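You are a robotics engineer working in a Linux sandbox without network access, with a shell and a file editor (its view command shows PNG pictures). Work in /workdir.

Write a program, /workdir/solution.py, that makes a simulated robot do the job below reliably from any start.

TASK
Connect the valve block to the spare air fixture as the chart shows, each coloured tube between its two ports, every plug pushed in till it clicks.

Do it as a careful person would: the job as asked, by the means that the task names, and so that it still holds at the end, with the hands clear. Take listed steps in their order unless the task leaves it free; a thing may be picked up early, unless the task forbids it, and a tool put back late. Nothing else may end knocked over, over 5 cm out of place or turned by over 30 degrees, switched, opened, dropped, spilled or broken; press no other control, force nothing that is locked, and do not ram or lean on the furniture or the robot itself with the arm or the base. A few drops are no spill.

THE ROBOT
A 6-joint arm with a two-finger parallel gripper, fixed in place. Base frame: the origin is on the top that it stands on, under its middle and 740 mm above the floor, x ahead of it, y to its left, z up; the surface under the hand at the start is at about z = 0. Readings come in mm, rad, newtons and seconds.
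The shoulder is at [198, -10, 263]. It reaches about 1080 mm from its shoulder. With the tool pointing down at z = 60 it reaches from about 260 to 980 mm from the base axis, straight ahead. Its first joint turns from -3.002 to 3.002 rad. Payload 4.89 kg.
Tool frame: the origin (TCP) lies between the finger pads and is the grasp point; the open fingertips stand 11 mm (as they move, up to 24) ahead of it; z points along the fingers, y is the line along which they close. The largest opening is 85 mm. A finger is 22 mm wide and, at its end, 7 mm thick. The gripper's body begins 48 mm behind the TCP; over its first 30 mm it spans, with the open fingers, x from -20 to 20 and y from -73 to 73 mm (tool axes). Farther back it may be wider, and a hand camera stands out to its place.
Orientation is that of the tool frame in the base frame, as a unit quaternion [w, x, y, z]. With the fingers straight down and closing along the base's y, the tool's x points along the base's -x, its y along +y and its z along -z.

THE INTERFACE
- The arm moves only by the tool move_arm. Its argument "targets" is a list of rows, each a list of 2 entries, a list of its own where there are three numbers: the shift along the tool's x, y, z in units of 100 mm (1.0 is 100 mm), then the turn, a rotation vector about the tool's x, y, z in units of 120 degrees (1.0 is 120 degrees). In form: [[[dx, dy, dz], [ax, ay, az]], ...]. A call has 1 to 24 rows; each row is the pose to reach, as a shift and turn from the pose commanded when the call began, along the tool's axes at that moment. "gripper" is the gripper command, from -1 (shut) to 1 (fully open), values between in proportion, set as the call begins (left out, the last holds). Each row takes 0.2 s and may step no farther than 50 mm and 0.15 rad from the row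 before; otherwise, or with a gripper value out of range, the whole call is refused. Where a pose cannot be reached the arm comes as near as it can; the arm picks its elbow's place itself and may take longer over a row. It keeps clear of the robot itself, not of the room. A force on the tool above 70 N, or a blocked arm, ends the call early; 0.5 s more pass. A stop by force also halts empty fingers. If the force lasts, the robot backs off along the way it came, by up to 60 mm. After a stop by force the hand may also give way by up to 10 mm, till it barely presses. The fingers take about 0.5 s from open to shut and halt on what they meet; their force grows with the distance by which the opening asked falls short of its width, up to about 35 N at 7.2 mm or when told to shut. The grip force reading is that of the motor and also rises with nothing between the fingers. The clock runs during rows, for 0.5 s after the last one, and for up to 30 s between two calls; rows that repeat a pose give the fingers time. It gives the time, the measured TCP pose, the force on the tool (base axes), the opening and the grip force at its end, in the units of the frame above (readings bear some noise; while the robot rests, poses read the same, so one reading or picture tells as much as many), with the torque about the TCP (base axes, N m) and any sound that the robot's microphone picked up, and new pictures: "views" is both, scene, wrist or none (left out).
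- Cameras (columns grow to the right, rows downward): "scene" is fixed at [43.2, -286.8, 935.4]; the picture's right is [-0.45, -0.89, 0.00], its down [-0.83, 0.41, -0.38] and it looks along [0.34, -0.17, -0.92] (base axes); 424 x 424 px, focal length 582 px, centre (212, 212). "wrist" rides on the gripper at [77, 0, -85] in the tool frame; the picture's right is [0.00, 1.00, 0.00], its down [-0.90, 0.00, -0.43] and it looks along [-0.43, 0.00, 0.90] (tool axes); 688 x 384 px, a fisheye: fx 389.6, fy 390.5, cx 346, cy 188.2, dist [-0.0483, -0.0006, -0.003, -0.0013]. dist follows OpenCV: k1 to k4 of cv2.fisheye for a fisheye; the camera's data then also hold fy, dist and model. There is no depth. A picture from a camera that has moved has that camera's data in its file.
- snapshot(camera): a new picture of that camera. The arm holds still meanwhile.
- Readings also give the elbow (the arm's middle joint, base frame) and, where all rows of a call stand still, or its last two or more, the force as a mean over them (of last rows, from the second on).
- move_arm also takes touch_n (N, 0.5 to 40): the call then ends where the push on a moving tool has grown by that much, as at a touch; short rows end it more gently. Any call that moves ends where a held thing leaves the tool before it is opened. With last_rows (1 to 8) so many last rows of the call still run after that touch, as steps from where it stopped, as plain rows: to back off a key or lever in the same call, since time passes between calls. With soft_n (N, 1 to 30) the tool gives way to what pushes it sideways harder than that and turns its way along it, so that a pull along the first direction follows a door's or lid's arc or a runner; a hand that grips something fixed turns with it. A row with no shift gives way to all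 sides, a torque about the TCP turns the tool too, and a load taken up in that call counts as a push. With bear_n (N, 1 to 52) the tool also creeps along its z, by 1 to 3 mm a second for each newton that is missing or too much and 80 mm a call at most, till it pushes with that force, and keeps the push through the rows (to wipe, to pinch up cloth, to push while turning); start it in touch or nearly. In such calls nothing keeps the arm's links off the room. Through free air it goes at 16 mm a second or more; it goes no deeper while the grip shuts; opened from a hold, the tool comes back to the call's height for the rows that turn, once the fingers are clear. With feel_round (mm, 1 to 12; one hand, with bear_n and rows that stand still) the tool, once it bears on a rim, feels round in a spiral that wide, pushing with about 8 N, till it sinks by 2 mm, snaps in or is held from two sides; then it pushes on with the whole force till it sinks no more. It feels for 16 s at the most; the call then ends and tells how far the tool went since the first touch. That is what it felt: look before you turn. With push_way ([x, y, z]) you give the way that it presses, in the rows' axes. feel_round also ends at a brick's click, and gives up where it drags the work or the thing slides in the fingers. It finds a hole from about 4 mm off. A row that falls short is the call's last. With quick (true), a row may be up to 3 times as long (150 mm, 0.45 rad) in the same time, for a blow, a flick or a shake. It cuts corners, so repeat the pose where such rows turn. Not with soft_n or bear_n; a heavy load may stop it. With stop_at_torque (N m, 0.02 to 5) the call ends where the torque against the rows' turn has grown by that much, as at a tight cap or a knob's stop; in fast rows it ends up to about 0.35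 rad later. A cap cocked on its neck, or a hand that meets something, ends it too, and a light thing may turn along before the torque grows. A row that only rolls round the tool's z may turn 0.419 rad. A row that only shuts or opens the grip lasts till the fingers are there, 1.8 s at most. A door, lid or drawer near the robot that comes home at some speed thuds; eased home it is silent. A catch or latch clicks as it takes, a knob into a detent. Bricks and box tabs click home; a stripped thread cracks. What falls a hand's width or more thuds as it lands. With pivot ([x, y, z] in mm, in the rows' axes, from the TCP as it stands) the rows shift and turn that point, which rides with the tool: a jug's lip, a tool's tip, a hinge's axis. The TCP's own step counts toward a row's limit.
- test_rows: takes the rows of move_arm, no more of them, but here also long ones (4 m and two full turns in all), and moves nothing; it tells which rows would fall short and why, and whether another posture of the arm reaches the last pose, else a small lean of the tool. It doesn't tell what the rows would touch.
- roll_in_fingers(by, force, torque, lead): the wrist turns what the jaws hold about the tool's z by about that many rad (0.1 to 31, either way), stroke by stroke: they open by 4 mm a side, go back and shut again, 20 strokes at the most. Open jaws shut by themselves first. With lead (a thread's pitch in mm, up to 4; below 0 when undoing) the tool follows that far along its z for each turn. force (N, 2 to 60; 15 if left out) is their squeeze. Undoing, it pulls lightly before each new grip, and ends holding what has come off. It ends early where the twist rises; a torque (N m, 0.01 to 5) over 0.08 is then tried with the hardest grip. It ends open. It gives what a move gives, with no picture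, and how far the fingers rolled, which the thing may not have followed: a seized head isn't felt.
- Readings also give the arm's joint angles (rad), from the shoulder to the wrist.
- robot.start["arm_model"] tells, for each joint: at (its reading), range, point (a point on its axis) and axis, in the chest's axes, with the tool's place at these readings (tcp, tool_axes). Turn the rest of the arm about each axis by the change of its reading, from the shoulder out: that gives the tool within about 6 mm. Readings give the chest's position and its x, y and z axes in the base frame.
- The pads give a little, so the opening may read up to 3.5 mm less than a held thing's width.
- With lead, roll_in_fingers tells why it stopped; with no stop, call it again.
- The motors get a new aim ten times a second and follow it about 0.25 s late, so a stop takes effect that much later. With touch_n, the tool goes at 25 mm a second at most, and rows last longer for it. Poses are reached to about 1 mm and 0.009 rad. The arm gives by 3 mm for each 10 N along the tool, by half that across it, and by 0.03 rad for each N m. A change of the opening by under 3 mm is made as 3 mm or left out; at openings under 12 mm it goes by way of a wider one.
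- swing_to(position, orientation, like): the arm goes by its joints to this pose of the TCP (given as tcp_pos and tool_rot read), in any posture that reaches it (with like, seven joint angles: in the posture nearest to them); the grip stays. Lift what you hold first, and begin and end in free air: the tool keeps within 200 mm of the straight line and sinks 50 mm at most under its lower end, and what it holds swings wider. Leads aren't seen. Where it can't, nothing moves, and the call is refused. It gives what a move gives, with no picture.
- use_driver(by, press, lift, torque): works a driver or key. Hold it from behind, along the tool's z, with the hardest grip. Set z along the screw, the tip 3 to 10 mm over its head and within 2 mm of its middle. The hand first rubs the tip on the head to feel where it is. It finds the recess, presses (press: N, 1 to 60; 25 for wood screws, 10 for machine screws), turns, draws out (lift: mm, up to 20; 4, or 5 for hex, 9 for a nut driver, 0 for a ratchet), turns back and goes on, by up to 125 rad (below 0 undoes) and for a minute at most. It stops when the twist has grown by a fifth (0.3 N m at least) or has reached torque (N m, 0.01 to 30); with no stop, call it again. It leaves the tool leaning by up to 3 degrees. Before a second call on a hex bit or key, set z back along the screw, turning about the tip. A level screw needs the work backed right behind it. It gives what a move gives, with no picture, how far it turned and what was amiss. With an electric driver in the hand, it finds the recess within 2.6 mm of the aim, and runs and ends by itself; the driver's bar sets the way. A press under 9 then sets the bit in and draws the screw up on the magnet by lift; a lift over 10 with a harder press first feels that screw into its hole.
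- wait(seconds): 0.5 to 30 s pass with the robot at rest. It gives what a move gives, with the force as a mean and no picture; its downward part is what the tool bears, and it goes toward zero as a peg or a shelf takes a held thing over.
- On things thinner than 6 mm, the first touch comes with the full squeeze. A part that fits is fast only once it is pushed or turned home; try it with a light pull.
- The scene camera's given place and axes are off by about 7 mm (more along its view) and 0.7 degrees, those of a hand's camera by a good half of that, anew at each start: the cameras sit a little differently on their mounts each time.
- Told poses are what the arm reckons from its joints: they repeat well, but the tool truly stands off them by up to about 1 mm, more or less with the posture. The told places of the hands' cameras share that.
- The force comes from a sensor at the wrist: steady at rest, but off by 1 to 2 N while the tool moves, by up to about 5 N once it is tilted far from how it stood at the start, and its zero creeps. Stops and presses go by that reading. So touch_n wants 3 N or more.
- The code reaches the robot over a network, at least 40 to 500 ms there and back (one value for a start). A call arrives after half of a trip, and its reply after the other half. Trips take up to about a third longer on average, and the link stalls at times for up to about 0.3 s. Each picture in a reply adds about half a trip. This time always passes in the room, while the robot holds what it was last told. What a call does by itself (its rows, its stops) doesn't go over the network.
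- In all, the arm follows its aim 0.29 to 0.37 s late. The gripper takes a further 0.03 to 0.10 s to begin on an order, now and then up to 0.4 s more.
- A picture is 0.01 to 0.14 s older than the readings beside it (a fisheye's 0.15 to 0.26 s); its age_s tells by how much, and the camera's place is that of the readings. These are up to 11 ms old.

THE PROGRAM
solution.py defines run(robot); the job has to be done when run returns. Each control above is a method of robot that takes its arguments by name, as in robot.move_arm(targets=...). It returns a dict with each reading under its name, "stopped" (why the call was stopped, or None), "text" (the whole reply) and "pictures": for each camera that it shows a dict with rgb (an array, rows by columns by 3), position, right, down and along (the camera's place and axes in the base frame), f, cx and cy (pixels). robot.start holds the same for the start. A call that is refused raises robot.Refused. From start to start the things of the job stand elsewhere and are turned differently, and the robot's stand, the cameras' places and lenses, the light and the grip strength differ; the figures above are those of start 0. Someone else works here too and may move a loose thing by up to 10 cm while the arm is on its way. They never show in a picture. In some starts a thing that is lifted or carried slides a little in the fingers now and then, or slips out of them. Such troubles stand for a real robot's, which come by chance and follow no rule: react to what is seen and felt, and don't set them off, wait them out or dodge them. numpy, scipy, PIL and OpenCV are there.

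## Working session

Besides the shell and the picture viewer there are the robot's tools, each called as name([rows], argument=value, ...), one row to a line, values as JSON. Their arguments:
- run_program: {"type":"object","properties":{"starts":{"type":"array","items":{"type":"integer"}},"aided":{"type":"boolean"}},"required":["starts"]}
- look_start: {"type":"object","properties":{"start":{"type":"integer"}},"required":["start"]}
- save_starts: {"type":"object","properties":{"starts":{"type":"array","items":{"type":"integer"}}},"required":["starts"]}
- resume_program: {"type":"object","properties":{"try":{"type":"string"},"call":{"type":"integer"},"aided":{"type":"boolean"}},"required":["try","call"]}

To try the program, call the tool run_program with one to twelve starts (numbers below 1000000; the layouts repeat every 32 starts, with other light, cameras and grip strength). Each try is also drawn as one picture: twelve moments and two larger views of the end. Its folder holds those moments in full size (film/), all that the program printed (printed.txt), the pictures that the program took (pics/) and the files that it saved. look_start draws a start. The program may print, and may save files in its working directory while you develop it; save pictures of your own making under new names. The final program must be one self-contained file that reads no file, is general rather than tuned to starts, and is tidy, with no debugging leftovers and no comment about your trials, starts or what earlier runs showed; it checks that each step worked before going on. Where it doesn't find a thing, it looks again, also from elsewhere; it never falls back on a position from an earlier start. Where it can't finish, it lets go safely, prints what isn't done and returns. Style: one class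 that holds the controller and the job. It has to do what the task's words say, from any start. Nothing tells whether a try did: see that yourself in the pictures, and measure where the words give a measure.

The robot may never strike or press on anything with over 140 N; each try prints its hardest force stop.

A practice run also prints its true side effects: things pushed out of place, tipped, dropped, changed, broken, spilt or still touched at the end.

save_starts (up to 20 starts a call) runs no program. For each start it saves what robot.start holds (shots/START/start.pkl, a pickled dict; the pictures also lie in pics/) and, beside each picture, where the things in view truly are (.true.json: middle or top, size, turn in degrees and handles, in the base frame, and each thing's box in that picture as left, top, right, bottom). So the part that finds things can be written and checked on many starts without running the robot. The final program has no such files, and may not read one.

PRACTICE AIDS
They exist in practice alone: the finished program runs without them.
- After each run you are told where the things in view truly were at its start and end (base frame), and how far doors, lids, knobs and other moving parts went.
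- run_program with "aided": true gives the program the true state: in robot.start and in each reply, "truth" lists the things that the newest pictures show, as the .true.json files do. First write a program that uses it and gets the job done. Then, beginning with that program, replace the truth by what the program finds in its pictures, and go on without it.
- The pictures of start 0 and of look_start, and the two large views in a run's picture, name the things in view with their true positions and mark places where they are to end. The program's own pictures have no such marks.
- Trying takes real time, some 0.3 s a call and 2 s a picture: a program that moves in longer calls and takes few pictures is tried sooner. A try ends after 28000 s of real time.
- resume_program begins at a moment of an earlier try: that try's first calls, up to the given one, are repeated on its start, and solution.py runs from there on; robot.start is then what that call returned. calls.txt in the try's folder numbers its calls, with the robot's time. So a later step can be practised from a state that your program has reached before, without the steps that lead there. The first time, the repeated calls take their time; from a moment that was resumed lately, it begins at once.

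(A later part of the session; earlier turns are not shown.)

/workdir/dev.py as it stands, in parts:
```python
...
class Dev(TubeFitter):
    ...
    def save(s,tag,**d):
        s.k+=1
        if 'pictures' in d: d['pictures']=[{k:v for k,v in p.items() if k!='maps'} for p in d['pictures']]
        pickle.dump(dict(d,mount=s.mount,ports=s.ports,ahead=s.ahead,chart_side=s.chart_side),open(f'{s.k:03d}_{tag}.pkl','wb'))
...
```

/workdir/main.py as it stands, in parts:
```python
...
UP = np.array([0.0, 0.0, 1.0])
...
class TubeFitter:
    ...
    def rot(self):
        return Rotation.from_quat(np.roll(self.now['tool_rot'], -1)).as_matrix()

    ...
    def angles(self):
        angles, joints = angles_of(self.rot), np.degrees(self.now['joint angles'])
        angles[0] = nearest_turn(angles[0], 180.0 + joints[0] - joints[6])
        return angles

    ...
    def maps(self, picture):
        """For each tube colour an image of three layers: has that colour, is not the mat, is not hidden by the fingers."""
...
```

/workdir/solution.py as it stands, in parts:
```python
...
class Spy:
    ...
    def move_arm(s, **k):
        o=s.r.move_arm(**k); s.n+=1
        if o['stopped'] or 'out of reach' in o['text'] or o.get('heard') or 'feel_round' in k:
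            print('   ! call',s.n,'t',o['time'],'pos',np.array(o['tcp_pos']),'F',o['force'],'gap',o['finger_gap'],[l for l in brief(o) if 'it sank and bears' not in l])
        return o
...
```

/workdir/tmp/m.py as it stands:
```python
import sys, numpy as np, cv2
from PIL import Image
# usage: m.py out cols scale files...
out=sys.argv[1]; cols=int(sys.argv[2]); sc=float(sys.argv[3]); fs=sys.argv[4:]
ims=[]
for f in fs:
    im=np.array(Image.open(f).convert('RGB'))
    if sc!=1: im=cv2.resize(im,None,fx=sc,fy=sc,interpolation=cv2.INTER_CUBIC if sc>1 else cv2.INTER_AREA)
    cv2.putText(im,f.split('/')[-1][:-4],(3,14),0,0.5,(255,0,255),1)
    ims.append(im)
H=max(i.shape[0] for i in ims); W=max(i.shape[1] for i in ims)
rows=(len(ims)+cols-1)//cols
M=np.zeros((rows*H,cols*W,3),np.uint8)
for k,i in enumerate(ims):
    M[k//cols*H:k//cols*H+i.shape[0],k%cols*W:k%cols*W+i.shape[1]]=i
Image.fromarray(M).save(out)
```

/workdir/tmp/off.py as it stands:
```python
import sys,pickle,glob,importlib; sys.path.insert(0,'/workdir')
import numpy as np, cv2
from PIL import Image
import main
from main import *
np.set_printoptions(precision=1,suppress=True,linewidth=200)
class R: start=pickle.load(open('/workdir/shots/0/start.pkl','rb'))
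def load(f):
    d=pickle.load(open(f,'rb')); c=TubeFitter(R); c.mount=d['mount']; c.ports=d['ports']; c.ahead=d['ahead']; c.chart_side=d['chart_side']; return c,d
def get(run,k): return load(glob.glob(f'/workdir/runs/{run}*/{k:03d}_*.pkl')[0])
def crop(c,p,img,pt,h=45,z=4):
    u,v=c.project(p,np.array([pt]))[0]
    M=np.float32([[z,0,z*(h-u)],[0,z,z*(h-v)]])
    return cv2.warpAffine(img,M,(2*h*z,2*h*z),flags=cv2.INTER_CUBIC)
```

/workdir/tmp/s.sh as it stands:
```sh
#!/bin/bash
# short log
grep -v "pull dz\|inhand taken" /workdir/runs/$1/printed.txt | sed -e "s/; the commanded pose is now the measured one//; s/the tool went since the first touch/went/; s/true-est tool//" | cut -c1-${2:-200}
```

View /workdir/runs/013_start0/film.png

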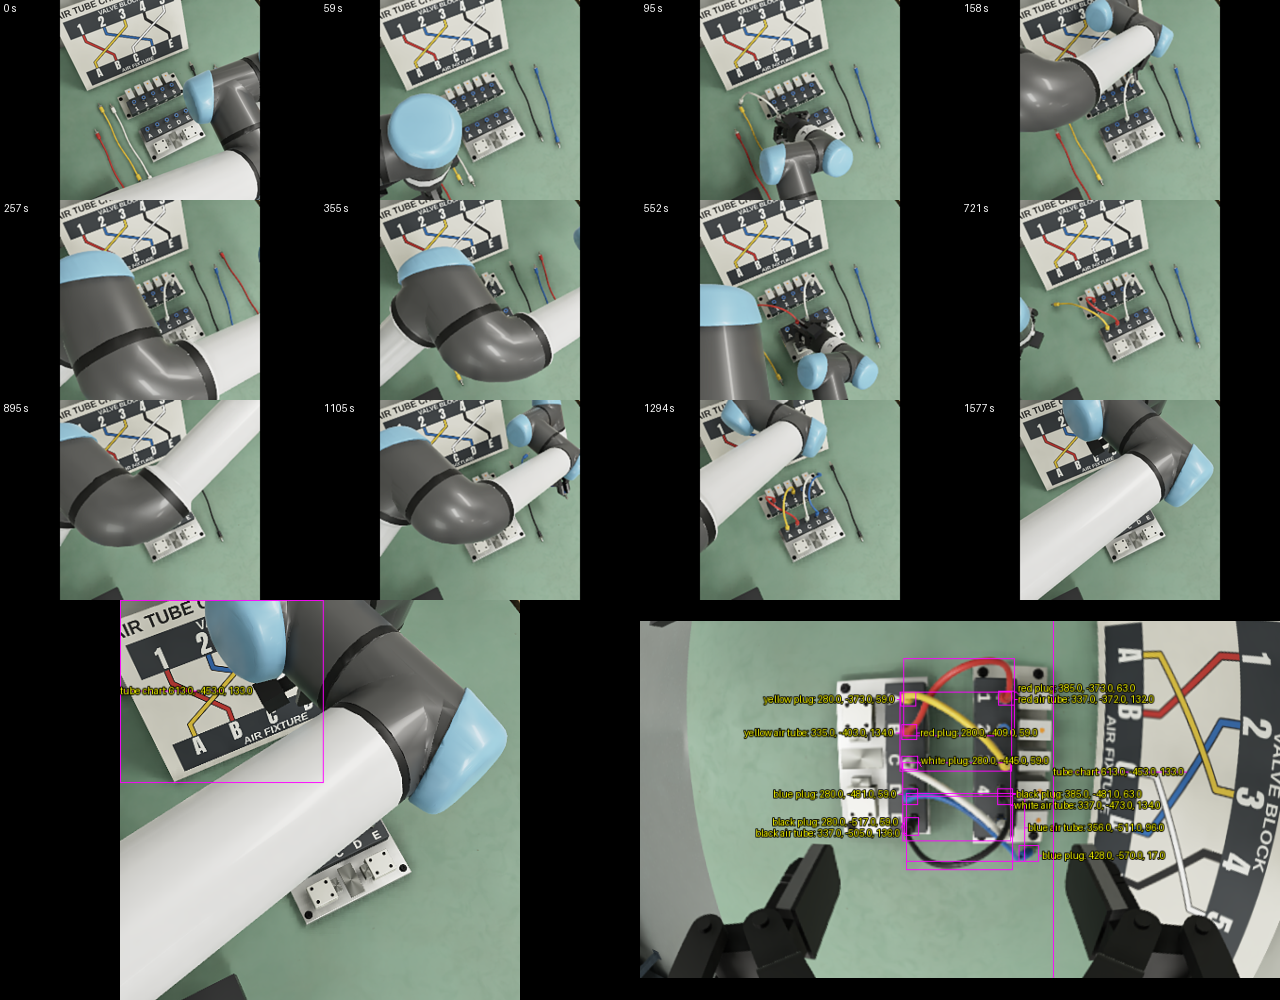

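```bash
cd /workdir; tmp/s.sh 013_start3 170 | head -64; sed -n '395,403p' runs/013_start0/calls.txt | cut -c1-300; ls runs/013_start0/pics | grep -E "^6[12]" | tr '\n' ' '; ls runs/013_start3/pics | grep -E "^(64|06|07|08)" | tr '\n' ' '
```

```text
survey True [-1.1  0.5 -0.8 -0.2 -0.2 -0.3] [[280.4952403690821, -545.1946292319824, 53.212460848923634], [385.5054206618867, -545.0339736818073, 57.143606485945796]] 0.1
chart {'red': (1, 0), 'blue': (3, 1), 'yellow': (0, 2), 'black': (4, 3), 'white': (2, 4)} -6.0
== first white n 16 t 35.2
  find 2 white 330.0 n 23  1.00 [ 493. -229.    6.    1.    0.] err [-0.5  0.   0.2] dip 0 | 0.99 [ 221. -238.    6.  184.    0.] err [-0.  -0.8  0.2] dip 0 
  find 3 white 40.0 n 33  0.96 [ 493. -229.    6.    2.    0.] err [ 0.1 -0.   0.2] dip 0 | 0.96 [ 493. -229.    6.    2.    0.] err [-0.  -0.1  0.2] dip 0 
  take True n 39 slant 52.0 spin 0 open 24.0 clut 0.0 gap 14.0 [14.8 -0.  37.7]
    inhand over n 52  [1.8 1.2 0.7] tilt 1 est 0
   ! call 55 t 93.9 pos [ 259.  -546.    73.8] F [1.7, -0.4, 1.1] gap 14.0 ['went: [-1.1, -0.2, -13.4]', 'heard: snap']
  push True n 57 az 180 tip-port [  1.2  -0.8 -12.9] ang [180.   55.1   0. ]
== second white n 60 t 102.4
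  find 6 white 150.0 n 67  0.31 [ 543. -475.   62.  144.   40.] err [110.9 -49.1  41.6] dip -1 
  find 7 white 40.0 n 74  0.32 [ 548. -478.   52.  135.   51.] err [117.  -52.1  31.1] dip 10 
== second white n 74 t 124.4
  find 8 white 150.0 n 81  0.39 [ 290. -463.   32.  266.   64.] err [  9.5  78.4 -34.4] dip -25 | 0.33 [ 543. -475.   61.  145.   40.] err [111.1 -49.3  40.8] dip -1 
  find 9 white 40.0 n 106 
== second white n 106 t 149.9
  find 10 white 150.0 n 113  0.30 [ 542. -409.   52.  209.   47.] err [110.4  10.3  30.9] dip 6 
  find 11 white 40.0 n 121 
== second white n 121 t 172.7
  find 12 white 150.0 n 129  0.43 [ 290. -461.   37.  268.   68.] err [ 10.1  81.4 -29.1] dip -21 
  find 13 white 40.0 n 154 
== second white n 154 t 200.4
  find 14 white 150.0 n 161 
  find 15 white 150.0 n 168  0.38 [ 528. -508.   30.   80.    2.] err [102.7 -78.3  14.6] dip -39 
  find 16 white 40.0 n 175 
== second white n 175 t 231.0
  find 17 white 150.0 n 182  0.42 [ 289. -463.   31.  268.   66.] err [  9.   78.8 -35.2] dip -23 
  find 18 white 40.0 n 207 
Not done: the white tube (5 to C) is plugged into the fixture only.
== first red n 207 t 253.9
  find 19 red 330.0 n 214  0.97 [ 157. -236.    6.  166.   -0.] err [-0.1 -0.1  0.2] dip 0 | 0.97 [ 419. -312.    6.  343.   -0.] err [1.  0.  0.2] dip 0 
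  find 20 red 40.0 n 226  0.99 [ 157. -237.    6.  165.   -0.] err [ 0.1 -0.9  0.2] dip 0 
  take True n 231 slant 45.0 spin 0 open 24.0 clut 0.0 gap 14.0 [12.5  0.  39.6]
    inhand over n 238  [0.9 1.3 0.1] tilt 3 est 0
   ! call 241 t 305.6 pos [ 261.2 -515.5   75. ] F [1.6, 0.0, 1.3] gap 14.0 ['went: [-1.3, -1.0, -13.9]', 'heard: snap']
  push True n 243 az 195 tip-port [  1.4  -0.2 -13.5] ang [195.4  48.6  -0.5]
== second red n 246 t 313.9
  find 23 red 150.0 n 254  0.98 [ 432. -368.   19.   64.   36.] err [0.6 0.2 0.8] dip 3 
  take True n 259 slant 35.0 spin 0 open 24.0 clut 0.0 gap 13.7 [11.1  0.  38.3]
    inhand over n 264  [-0.9 -1.1  1.2] tilt 4 est 0
   ! call 267 t 352.8 pos [ 399.9 -469.7   79.6] F [-1.3, 0.6, -1.3] gap 13.7 ['went: [2.0, 0.3, -10.6]', 'heard: snap']
  push True n 269 az 15 tip-port [ -0.1  -0.2 -14.1] ang [15.5 38.2  0.7]
== first yellow n 272 t 360.8
  find 26 yellow 330.0 n 279  0.97 [ 171. -327.    6.  167.   -0.] err [ 1.3 -0.5  0.2] dip 0 | 0.87 [ 432. -393.    6.  344.   -0.] err [-1.5  0.8  0.2] dip 0 
  find 27 yellow 40.0 n 288  0.97 [ 170. -328.    6.  167.   -0.] err [ 0.7 -0.9  0.2] dip 0 
  take True n 293 slant 45.0 spin 0 open 24.0 clut 0.3 gap 14.0 [12.3  0.  40.4]
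    inhand over n 300  [0.9 0.7 1. ] tilt 1 est 0
   ! call 303 t 410.5 pos [ 260.  -479.5   78.5] F [1.8, -1.8, -6.7] gap 14.0 ['went: [-0.8, -0.2, -9.2]']
   ! call 304 t 414.0 pos [ 259.  -480.3   72.7] F [1.1, -0.5, 1.5] gap 14.0 ['went: [-0.6, -0.6, -5.0]', 'heard: snap']
  push True n 306 az 195 tip-port [  4.5   0.8 -12.7] ang [194.3  56.7  -1.8]
== second yellow n 309 t 422.2
  find 30 yellow 150.0 n 317  1.00 [ 451. -356.   18.   52.   36.] err [ 0.9 -0.5  0.7] dip 3 
  take True n 322 slant 35.0 spin 0 open 24.0 clut 0.0 gap 13.7 [11.2 -0.  37.9]
    inhand over n 328  [-1.9  0.1  1.8] tilt 3 est 0
   ! call 331 t 464.2 pos [ 400.3 -549.    80.1] F [0.1, -0.4, -0.1] gap 12.1 ['went: [1.7, -0.5, -10.2]', 'heard: snap']
  push True n 333 az -15 tip-port [  0.9  -0.3 -13.8] ang [-14.5  37.5   0.2]
== first blue n 336 t 471.8
  find 33 blue 330.0 n 343  1.00 [ 433. -684.    6.    9.    0.] err [-1.3  0.6  0.2] dip 0 | 0.90 [ 165. -723.    6.  189.    0.] err [ 0.9 -0.2  0.2] dip 0 
  find 34 blue 40.0 n 351  0.94 [ 165. -723.    6.  189.   -0.] err [ 0.8 -0.6  0.2] dip 0 
  take True n 356 slant 45.0 spin 0 open 24.0 clut 0.0 gap 14.0 [11.8 -0.  40.2]
    inhand over n 363  [1.3 0.6 0.5] tilt 1 est 0
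   ! call 366 t 523.7 pos [ 259.1 -582.3   79.5] F [2.7, 0.1, 0.9] gap 14.0 ['went: [-1.3, -0.4, -6.6]']
   ! call 367 t 541.1 pos [ 259.  -582.4   77.7] F [6.9, 1.7, 7.3] gap 14.0 ['went: [0.0, -0.3, -2.0]']
   ! call 368 t 542.5 pos [ 259.  -582.4   79. ] F [4.2, 1.6, 4.1] gap 14.0 ['stopped in row 4: the force on the tool changed by as much as was asked; the commanded pose 
395 809.8 s move_arm
396 811.5 s move_arm
397 812.1 s snapshot
398 812.8 s test_rows
399 817.4 s move_arm
400 817.9 s test_rows
401 818.4 s test_rows
402 819.0 s test_rows
403 819.5 s test_rows
615_wrist.json 615_wrist.png 617_wrist.json 617_wrist.png 619_wrist.json 619_wrist.png 624_wrist.json 624_wrist.png 626_wrist.json 626_wrist.png 628_wrist.json 628_wrist.png 064_wrist.json 064_wrist.png 079_wrist.json 079_wrist.png 081_wrist.json 081_wrist.png 083_wrist.json 083_wrist.png 087_wrist.json 087_wrist.png 642_wrist.json 642_wrist.png 649_wrist.json 649_wrist.png 
```

```bash
cd /workdir; tmp/s.sh 013_start3 170 | sed -n '65,90p'; ls runs/013_start3/pics | grep png | sed -n '14,32p' | tr '\n' ' '; python3 tmp/m.py tmp/a.png 2 1 runs/013_start0/pics/{617,619}_wrist.png runs/013_start3/pics/{642,064}_wrist.png; sed -n '618,623p' runs/013_start0/calls.txt;  sed -n '641,649p' runs/013_start3/calls.txt
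```

```text
   ! call 371 t 549.8 pos [ 259.  -581.6   79.7] F [2.0, 0.8, 2.1] gap 14.0 ['went: [-1.3, -0.2, -6.7]']
   ! call 372 t 567.2 pos [ 259.2 -581.9   77.3] F [4.6, 2.8, 6.5] gap 14.0 ['went: [0.2, -0.3, -2.2]']
   ! call 373 t 568.9 pos [ 258.9 -581.7   81.6] F [1.0, 2.2, 6.2] gap 14.0 ['stopped in row 5: the force on the tool changed by as much as was asked; the commanded pose 
   ! call 376 t 576.5 pos [ 259.  -582.3   75.1] F [2.3, -0.2, 1.2] gap 14.0 ['went: [-1.5, -0.5, -11.4]', 'heard: snap']
  push True n 378 az 180 tip-port [  1.   -0.8 -13.5] ang [179.9  48.7  -0.4]
== second blue n 381 t 585.1
  find 37 blue 150.0 n 399  0.94 [ 455. -687.   19.  306.   37.] err [ 0.6 -0.1  1. ] dip 3 | 0.35 [ 381. -578.   58.  153.  -16.] err [93.6  6.6  1. ] dip -73 
  take True n 407 slant 35.0 spin -15 open 24.0 clut 0.0 gap 14.0 [11.2 -0.  38.7]
    inhand over n 413  [ 0.1 -0.3  0.9] tilt 3 est 0
   ! call 416 t 631.2 pos [ 398.7 -505.5   86.3] F [-2.1, 0.5, 0.6] gap 14.0 ['went: [1.5, 0.4, -5.1]']
   ! call 417 t 648.4 pos [ 399.  -505.8   86.1] F [-3.3, 1.8, 7.1] gap 14.0 ['went: [0.2, -0.2, -0.2]']
   ! call 421 t 656.3 pos [ 398.6 -505.8   86.3] F [-1.3, 0.2, 0.7] gap 14.0 ['went: [1.2, 0.2, -5.0]']
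   ! call 422 t 673.7 pos [ 398.9 -506.    86.1] F [-3.9, 5.5, 7.7] gap 14.0 ['went: [0.2, -0.1, -0.2]']
   ! call 426 t 682.4 pos [ 398.8 -505.9   86.3] F [-1.0, -0.2, 1.3] gap 14.0 ['went: [0.4, 0.4, -7.6]']
   ! call 427 t 699.6 pos [ 399.  -506.4   86.2] F [-3.1, 4.3, 5.1] gap 14.0 ['went: [0.1, -0.4, 0.0]']
   ! call 431 t 707.3 pos [ 398.6 -505.6   86.8] F [-2.1, 1.0, 0.9] gap 14.0 ['went: [0.7, 0.5, -7.0]']
   ! call 432 t 724.5 pos [ 398.6 -505.8   86.7] F [0.2, 2.7, 6.9] gap 14.0 ['went: [-0.2, -0.2, -0.1]']
  push False n 433 az 15 tip-port [-1.6 -1.5  7.1] ang [14.7 36.7 -0.3]
  LAY TIED
== second blue n 438 t 741.8
  find 40 blue 150.0 n 445  0.98 [ 425. -722.   19.  291.   37.] err [ 0.9 -0.2  1.1] dip 3 
  take True n 450 slant 35.0 spin 0 open 24.0 clut 0.0 gap 13.7 [11.2  0.  38.1]
    inhand over n 456  [-0.2 -0.8  1.6] tilt 4 est 0
   ! call 459 t 779.9 pos [ 398.8 -505.8   86.3] F [-1.0, 1.0, 0.7] gap 13.7 ['went: [1.3, 0.3, -4.7]']
   ! call 460 t 797.3 pos [ 399.3 -505.8   86. ] F [-0.7, 4.6, 6.9] gap 13.3 ['went: [0.4, 0.0, -0.3]']
   ! call 464 t 804.9 pos [ 399.5 -505.5   86.4] F [-1.1, 0.7, -0.3] gap 12.5 ['went: [1.6, 0.2, -7.2]']
038_wrist.png 040_wrist.png 046_wrist.png 049_wrist.png 064_wrist.png 079_wrist.png 081_wrist.png 083_wrist.png 087_wrist.png 090_wrist.png 092_wrist.png 096_wrist.png 098_wrist.png 100_wrist.png 122_wrist.png 125_wrist.png 127_wrist.png 130_wrist.png 133_wrist.png 618 1218.5 s snapshot
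619 1220.0 s test_rows
620 1224.0 s move_arm
621 1224.5 s snapshot
622 1227.1 s move_arm
623 1227.6 s test_rows
641 1134.6 s move_arm
642 1134.9 s snapshot
643 1138.2 s test_rows
644 1138.4 s test_rows
645 1138.7 s test_rows
646 1141.8 s move_arm
647 1142.1 s snapshot
648 1144.1 s move_arm
649 1144.3 s test_rows
```

View /workdir/tmp/a.png

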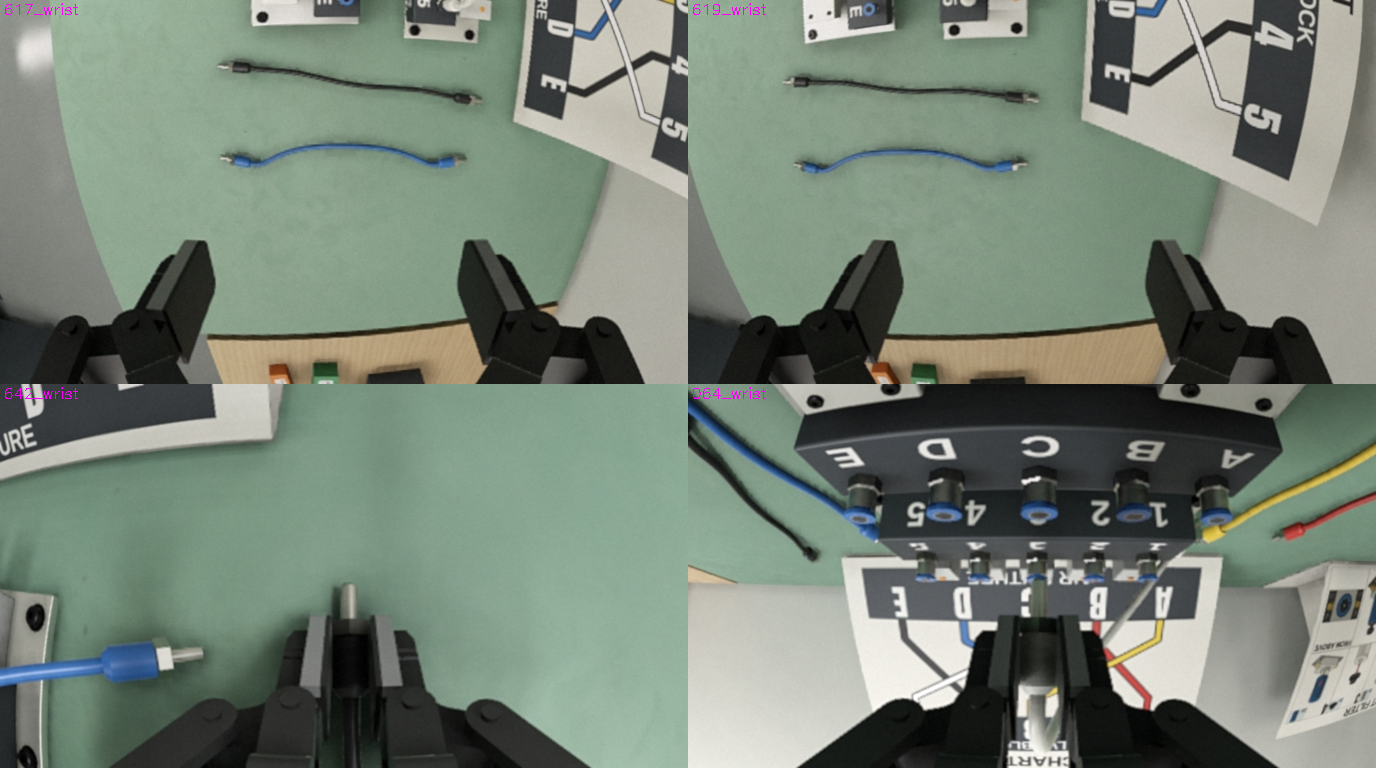

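```bash
cd /workdir; cat > tmp/res.py <<'E'
import pickle
np.set_printoptions(precision=2, suppress=True, linewidth=200)
def make(robot):
    c=TubeFitter.__new__(TubeFitter); c.robot=robot; c.now=robot.start; c.shoulder=np.array([60,0,263.]); c.held=None; c.last_seen={}
    return c
E
cat main.py tmp/res.py > solution.py; cat >> solution.py <<'E'
def run(robot):
    c=make(robot)
    def show(t):
        o=c.now; print(t,c.pos,c.angles.round(1),'F',o['force'],'T',o['wrist_torque'],'gap',o['finger_gap'],o['finger_force'],o.get('heard'),o['stopped'],[(x['centre'],x.get('tilt')) for x in o.get('truth',[]) if x['name']=='blue plug' and x['centre'][0]>350])
    show('start')
    for k in range(14):
        row=[(c.rot.T@(-UP)*0.012).tolist(),[0,0,0]]
        c.now=robot.move_arm(targets=[row]*3,views='wrist' if k%3==0 else 'none'); show(k)
        if c.now.get('heard'): break
E
```

```text
(no output)
```

resume_program(try="013_start3", call=416, aided=true)

```text
start 3: the program ran to its end; ended at 652 s after 14 calls; force stops 0; side effects: blue tube a is still touched; white tube is still touched; picture: runs/014_start3/film.png
truly, at the start (base frame, mm): red air tube middle [288.0, -272.0, 4.0]; red plug middle [426.0, -314.0, 6.0], turned -106.0 degrees; red plug middle [149.0, -234.0, 6.0], turned -106.0 degrees; blue air tube middle [299.0, -706.0, 4.0]; blue plug middle [442.0, -683.0, 6.0], turned -82.0 degrees; blue plug middle [156.0, -724.0, 6.0], turned -82.0 degrees; yellow air tube middle [302.0, -359.0, 4.0]; yellow plug middle [441.0, -396.0, 6.0], turned -104.0 degrees; yellow plug middle [162.0, -325.0, 6.0], turned -104.0 degrees; black air tube middle [371.0, -766.0, 4.0]; black plug middle [512.0, -795.0, 6.0], turned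 -103.0 degrees; black plug middle [231.0, -732.0, 6.0], turned -103.0 degrees; white air tube middle [357.0, -231.0, 4.0]; white plug middle [501.0, -229.0, 6.0], turned -88.0 degrees; white plug middle [213.0, -238.0, 6.0], turned -88.0 degrees; tube chart middle [617.0, -550.0, 133.0], turned -89.0 degrees
truly, at the end (base frame, mm): red air tube middle [337.0, -492.0, 135.0]; red plug middle [385.0, -473.0, 63.0], turned -87.0 degrees; red plug middle [280.0, -509.0, 59.0], turned -76.0 degrees; blue air tube middle [336.0, -551.0, 136.0]; blue plug middle [385.0, -509.0, 67.0], turned -77.0 degrees; blue plug middle [280.0, -581.0, 59.0], turned -90.0 degrees; yellow air tube middle [335.0, -504.0, 135.0]; yellow plug middle [385.0, -545.0, 63.0], turned -133.0 degrees; yellow plug middle [280.0, -473.0, 59.0], turned -75.0 degrees; black air tube middle [371.0, -766.0, 4.0]; black plug middle [512.0, -795.0, 6.0], turned -103.0 degrees; black plug middle [231.0, -732.0, 6.0], turned -103.0 degrees; white air tube middle [371.0, -507.0, 68.0]; white plug middle [280.0, -545.0, 59.0], turned 89.0 degrees; white plug middle [445.0, -411.0, 14.0], turned 126.0 degrees; tube chart middle [617.0, -550.0, 133.0], turned -89.0 degrees
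start [ 399.  -505.3   86.2] [15.  37.4 -0. ] F [-2.1, 0.5, 0.6] T [-0.16, 0.04, 0.07] gap 14.0 44.0 None stopped in row 3: it sank and bears again, or is held from two sides; the commanded pose is now the measured one [([385.0, -509.0, 68.0], 1)]
0 [ 399.1 -505.3   86.2] [15.  37.4 -0. ] F [-2.5, 1.6, 4.8] T [-0.13, 0.08, 0.05] gap 14.0 43.6 None None [([385.0, -509.0, 68.0], 1)]
1 [ 399.1 -505.3   86.1] [15.2 37.4  0. ] F [-3.1, 2.2, 7.3] T [-0.15, 0.14, 0.04] gap 14.0 44.0 None None [([385.0, -509.0, 68.0], 0)]
2 [ 399.2 -505.3   86.1] [15.1 37.6  0. ] F [-3.7, 2.8, 10.0] T [-0.13, 0.18, 0.04] gap 14.0 43.7 None None [([385.0, -509.0, 68.0], 0)]
3 [ 399.3 -505.4   86. ] [15.1 37.7  0. ] F [-4.1, 3.5, 12.4] T [-0.14, 0.27, 0.03] gap 14.0 44.1 None None [([385.0, -509.0, 68.0], 0)]
4 [ 399.3 -505.4   85.9] [15.1 37.8  0.1] F [-4.7, 3.8, 15.1] T [-0.09, 0.28, 0.0] gap 14.0 43.8 None None [([385.0, -509.0, 68.0], 0)]
5 [ 399.3 -505.4   85.7] [15.1 37.7  0. ] F [-3.1, 5.7, 17.3] T [-0.13, 0.25, 0.02] gap 14.0 44.0 None None [([385.0, -509.0, 68.0], 0)]
6 [ 399.2 -505.7   85.8] [15. 38.  0.] F [-5.8, 5.6, 20.1] T [-0.15, 0.36, 0.01] gap 14.0 43.7 None None [([385.0, -509.0, 68.0], 0)]
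7 [ 399.1 -505.7   85.7] [15.1 37.9  0.1] F [-4.2, 6.8, 22.3] T [-0.11, 0.35, -0.01] gap 14.0 43.7 None None [([385.0, -509.0, 68.0], 0)]
8 [ 399.2 -505.7   85.6] [14.9 38.  -0.1] F [-4.7, 7.6, 25.2] T [-0.1, 0.36, 0.0] gap 14.0 43.9 None None [([385.0, -509.0, 68.0], 0)]
9 [ 399.3 -505.7   85.5] [15.1 38.2 -0. ] F [-5.1, 8.4, 27.4] T [-0.11, 0.46, -0.02] gap 14.0 43.7 None None [([385.0, -509.0, 68.0], 0)]
10 [ 399.3 -505.7   85.3] [15.1 38.2 -0. ] F [-5.7, 9.1, 30.0] T [-0.09, 0.49, -0.04] gap 14.0 43.5 None None [([385.0, -509.0, 67.0], 0)]
11 [ 399.5 -505.5   85.2] [15.1 38.2 -0. ] F [-6.5, 9.8, 32.8] T [-0.08, 0.5, -0.05] gap 14.0 43.6 None None [([385.0, -509.0, 67.0], 1)]
12 [ 399.6 -505.5   85. ] [15.  38.3 -0.1] F [-7.0, 10.5, 35.4] T [-0.08, 0.56, -0.07] gap 14.0 43.8 None None [([385.0, -509.0, 67.0], 1)]
13 [ 399.7 -505.6   84.9] [14.9 38.4 -0.2] F [-7.7, 11.5, 37.9] T [-0.08, 0.6, -0.07] gap 14.0 43.9 None None [([385.0, -509.0, 67.0], 1)]
```

View /workdir/runs/014_start3/film.png

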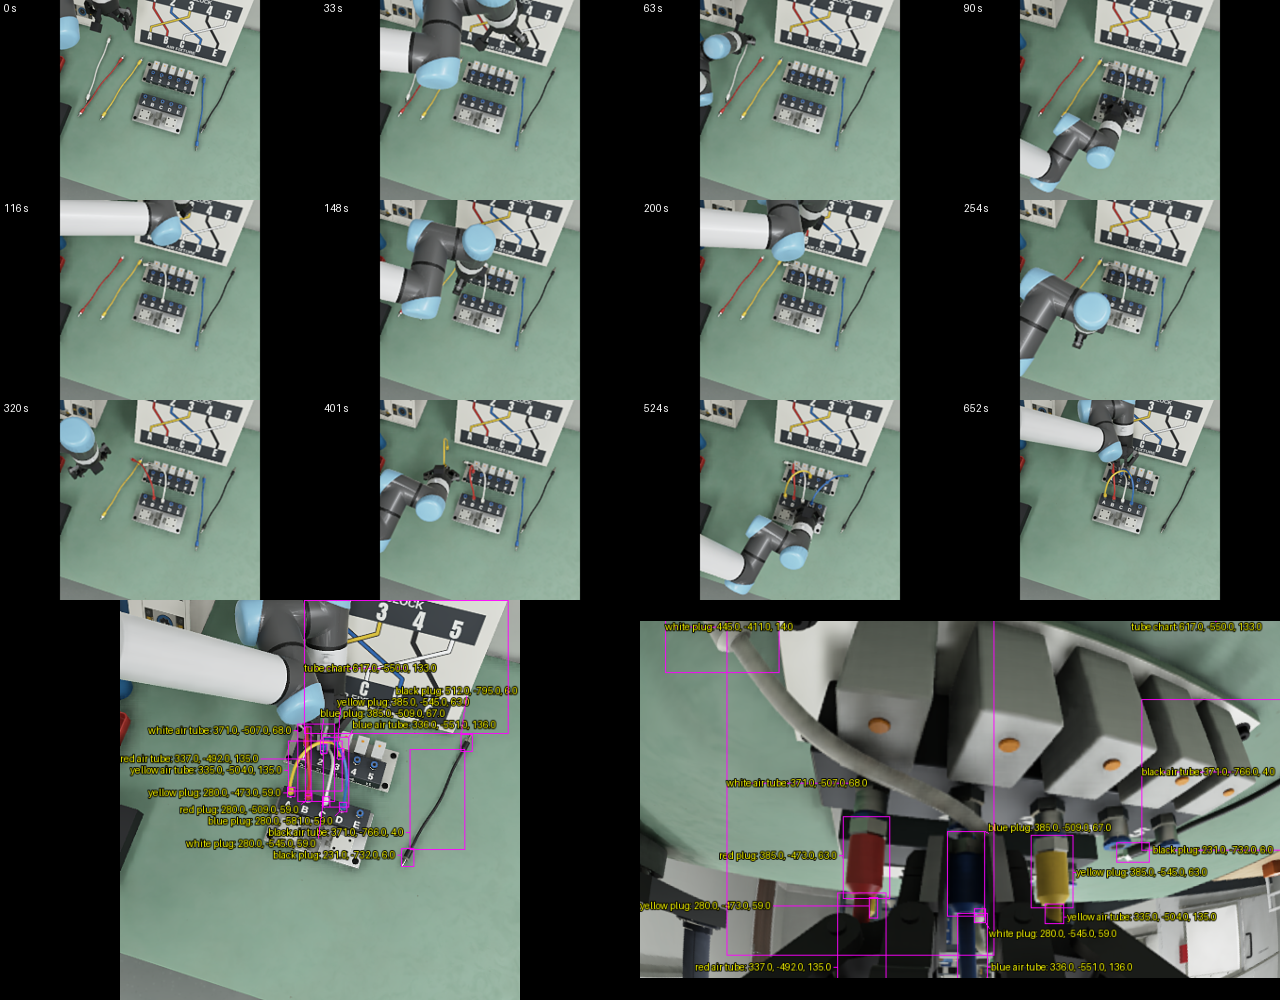

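```bash
cd /workdir/tmp; cat > t5.py <<'E'
from off import *
ims=[]
for run,k in (('013_start3',6),):
    c,d=get(run,k); col=d['colour']
    for p in d['pictures']:
        T=[t for t in p['truth'] if t['name']==col+' plug' and t['centre'][2]<50]
        pt=np.array(T[0]['centre']); print(T[0])
        ims.append(np.vstack([crop(c,p,p['rgb'],pt,h=55,z=3),crop(c,p,(c.maps(p)[col]*[255,160,0]).astype(np.uint8),pt,h=55,z=3)]))
c,d=get('013_start3',36); print(d['tag_'],d['colour'])
ims.append(cv2.resize(d['pictures'][0]['rgb'][20:350,220:470],None,fx=2,fy=2))
Image.fromarray(np.hstack(ims)).save('a.png')
E
python3 t5.py
```

```text
{'name': 'white plug', 'centre': [427.0, -422.0, 15.0], 'size': [14.0, 12.0, 40.0], 'yaw': 139.0, 'tilt': 49, 'foot_top_z': [-5.0, 35.0]}
{'name': 'white plug', 'centre': [427.0, -422.0, 15.0], 'size': [14.0, 12.0, 40.0], 'yaw': 139.0, 'tilt': 49, 'foot_top_z': [-5.0, 35.0]}
{'name': 'white plug', 'centre': [427.0, -422.0, 15.0], 'size': [14.0, 12.0, 40.0], 'yaw': 139.0, 'tilt': 49, 'foot_top_z': [-5.0, 35.0]}
over blue
```

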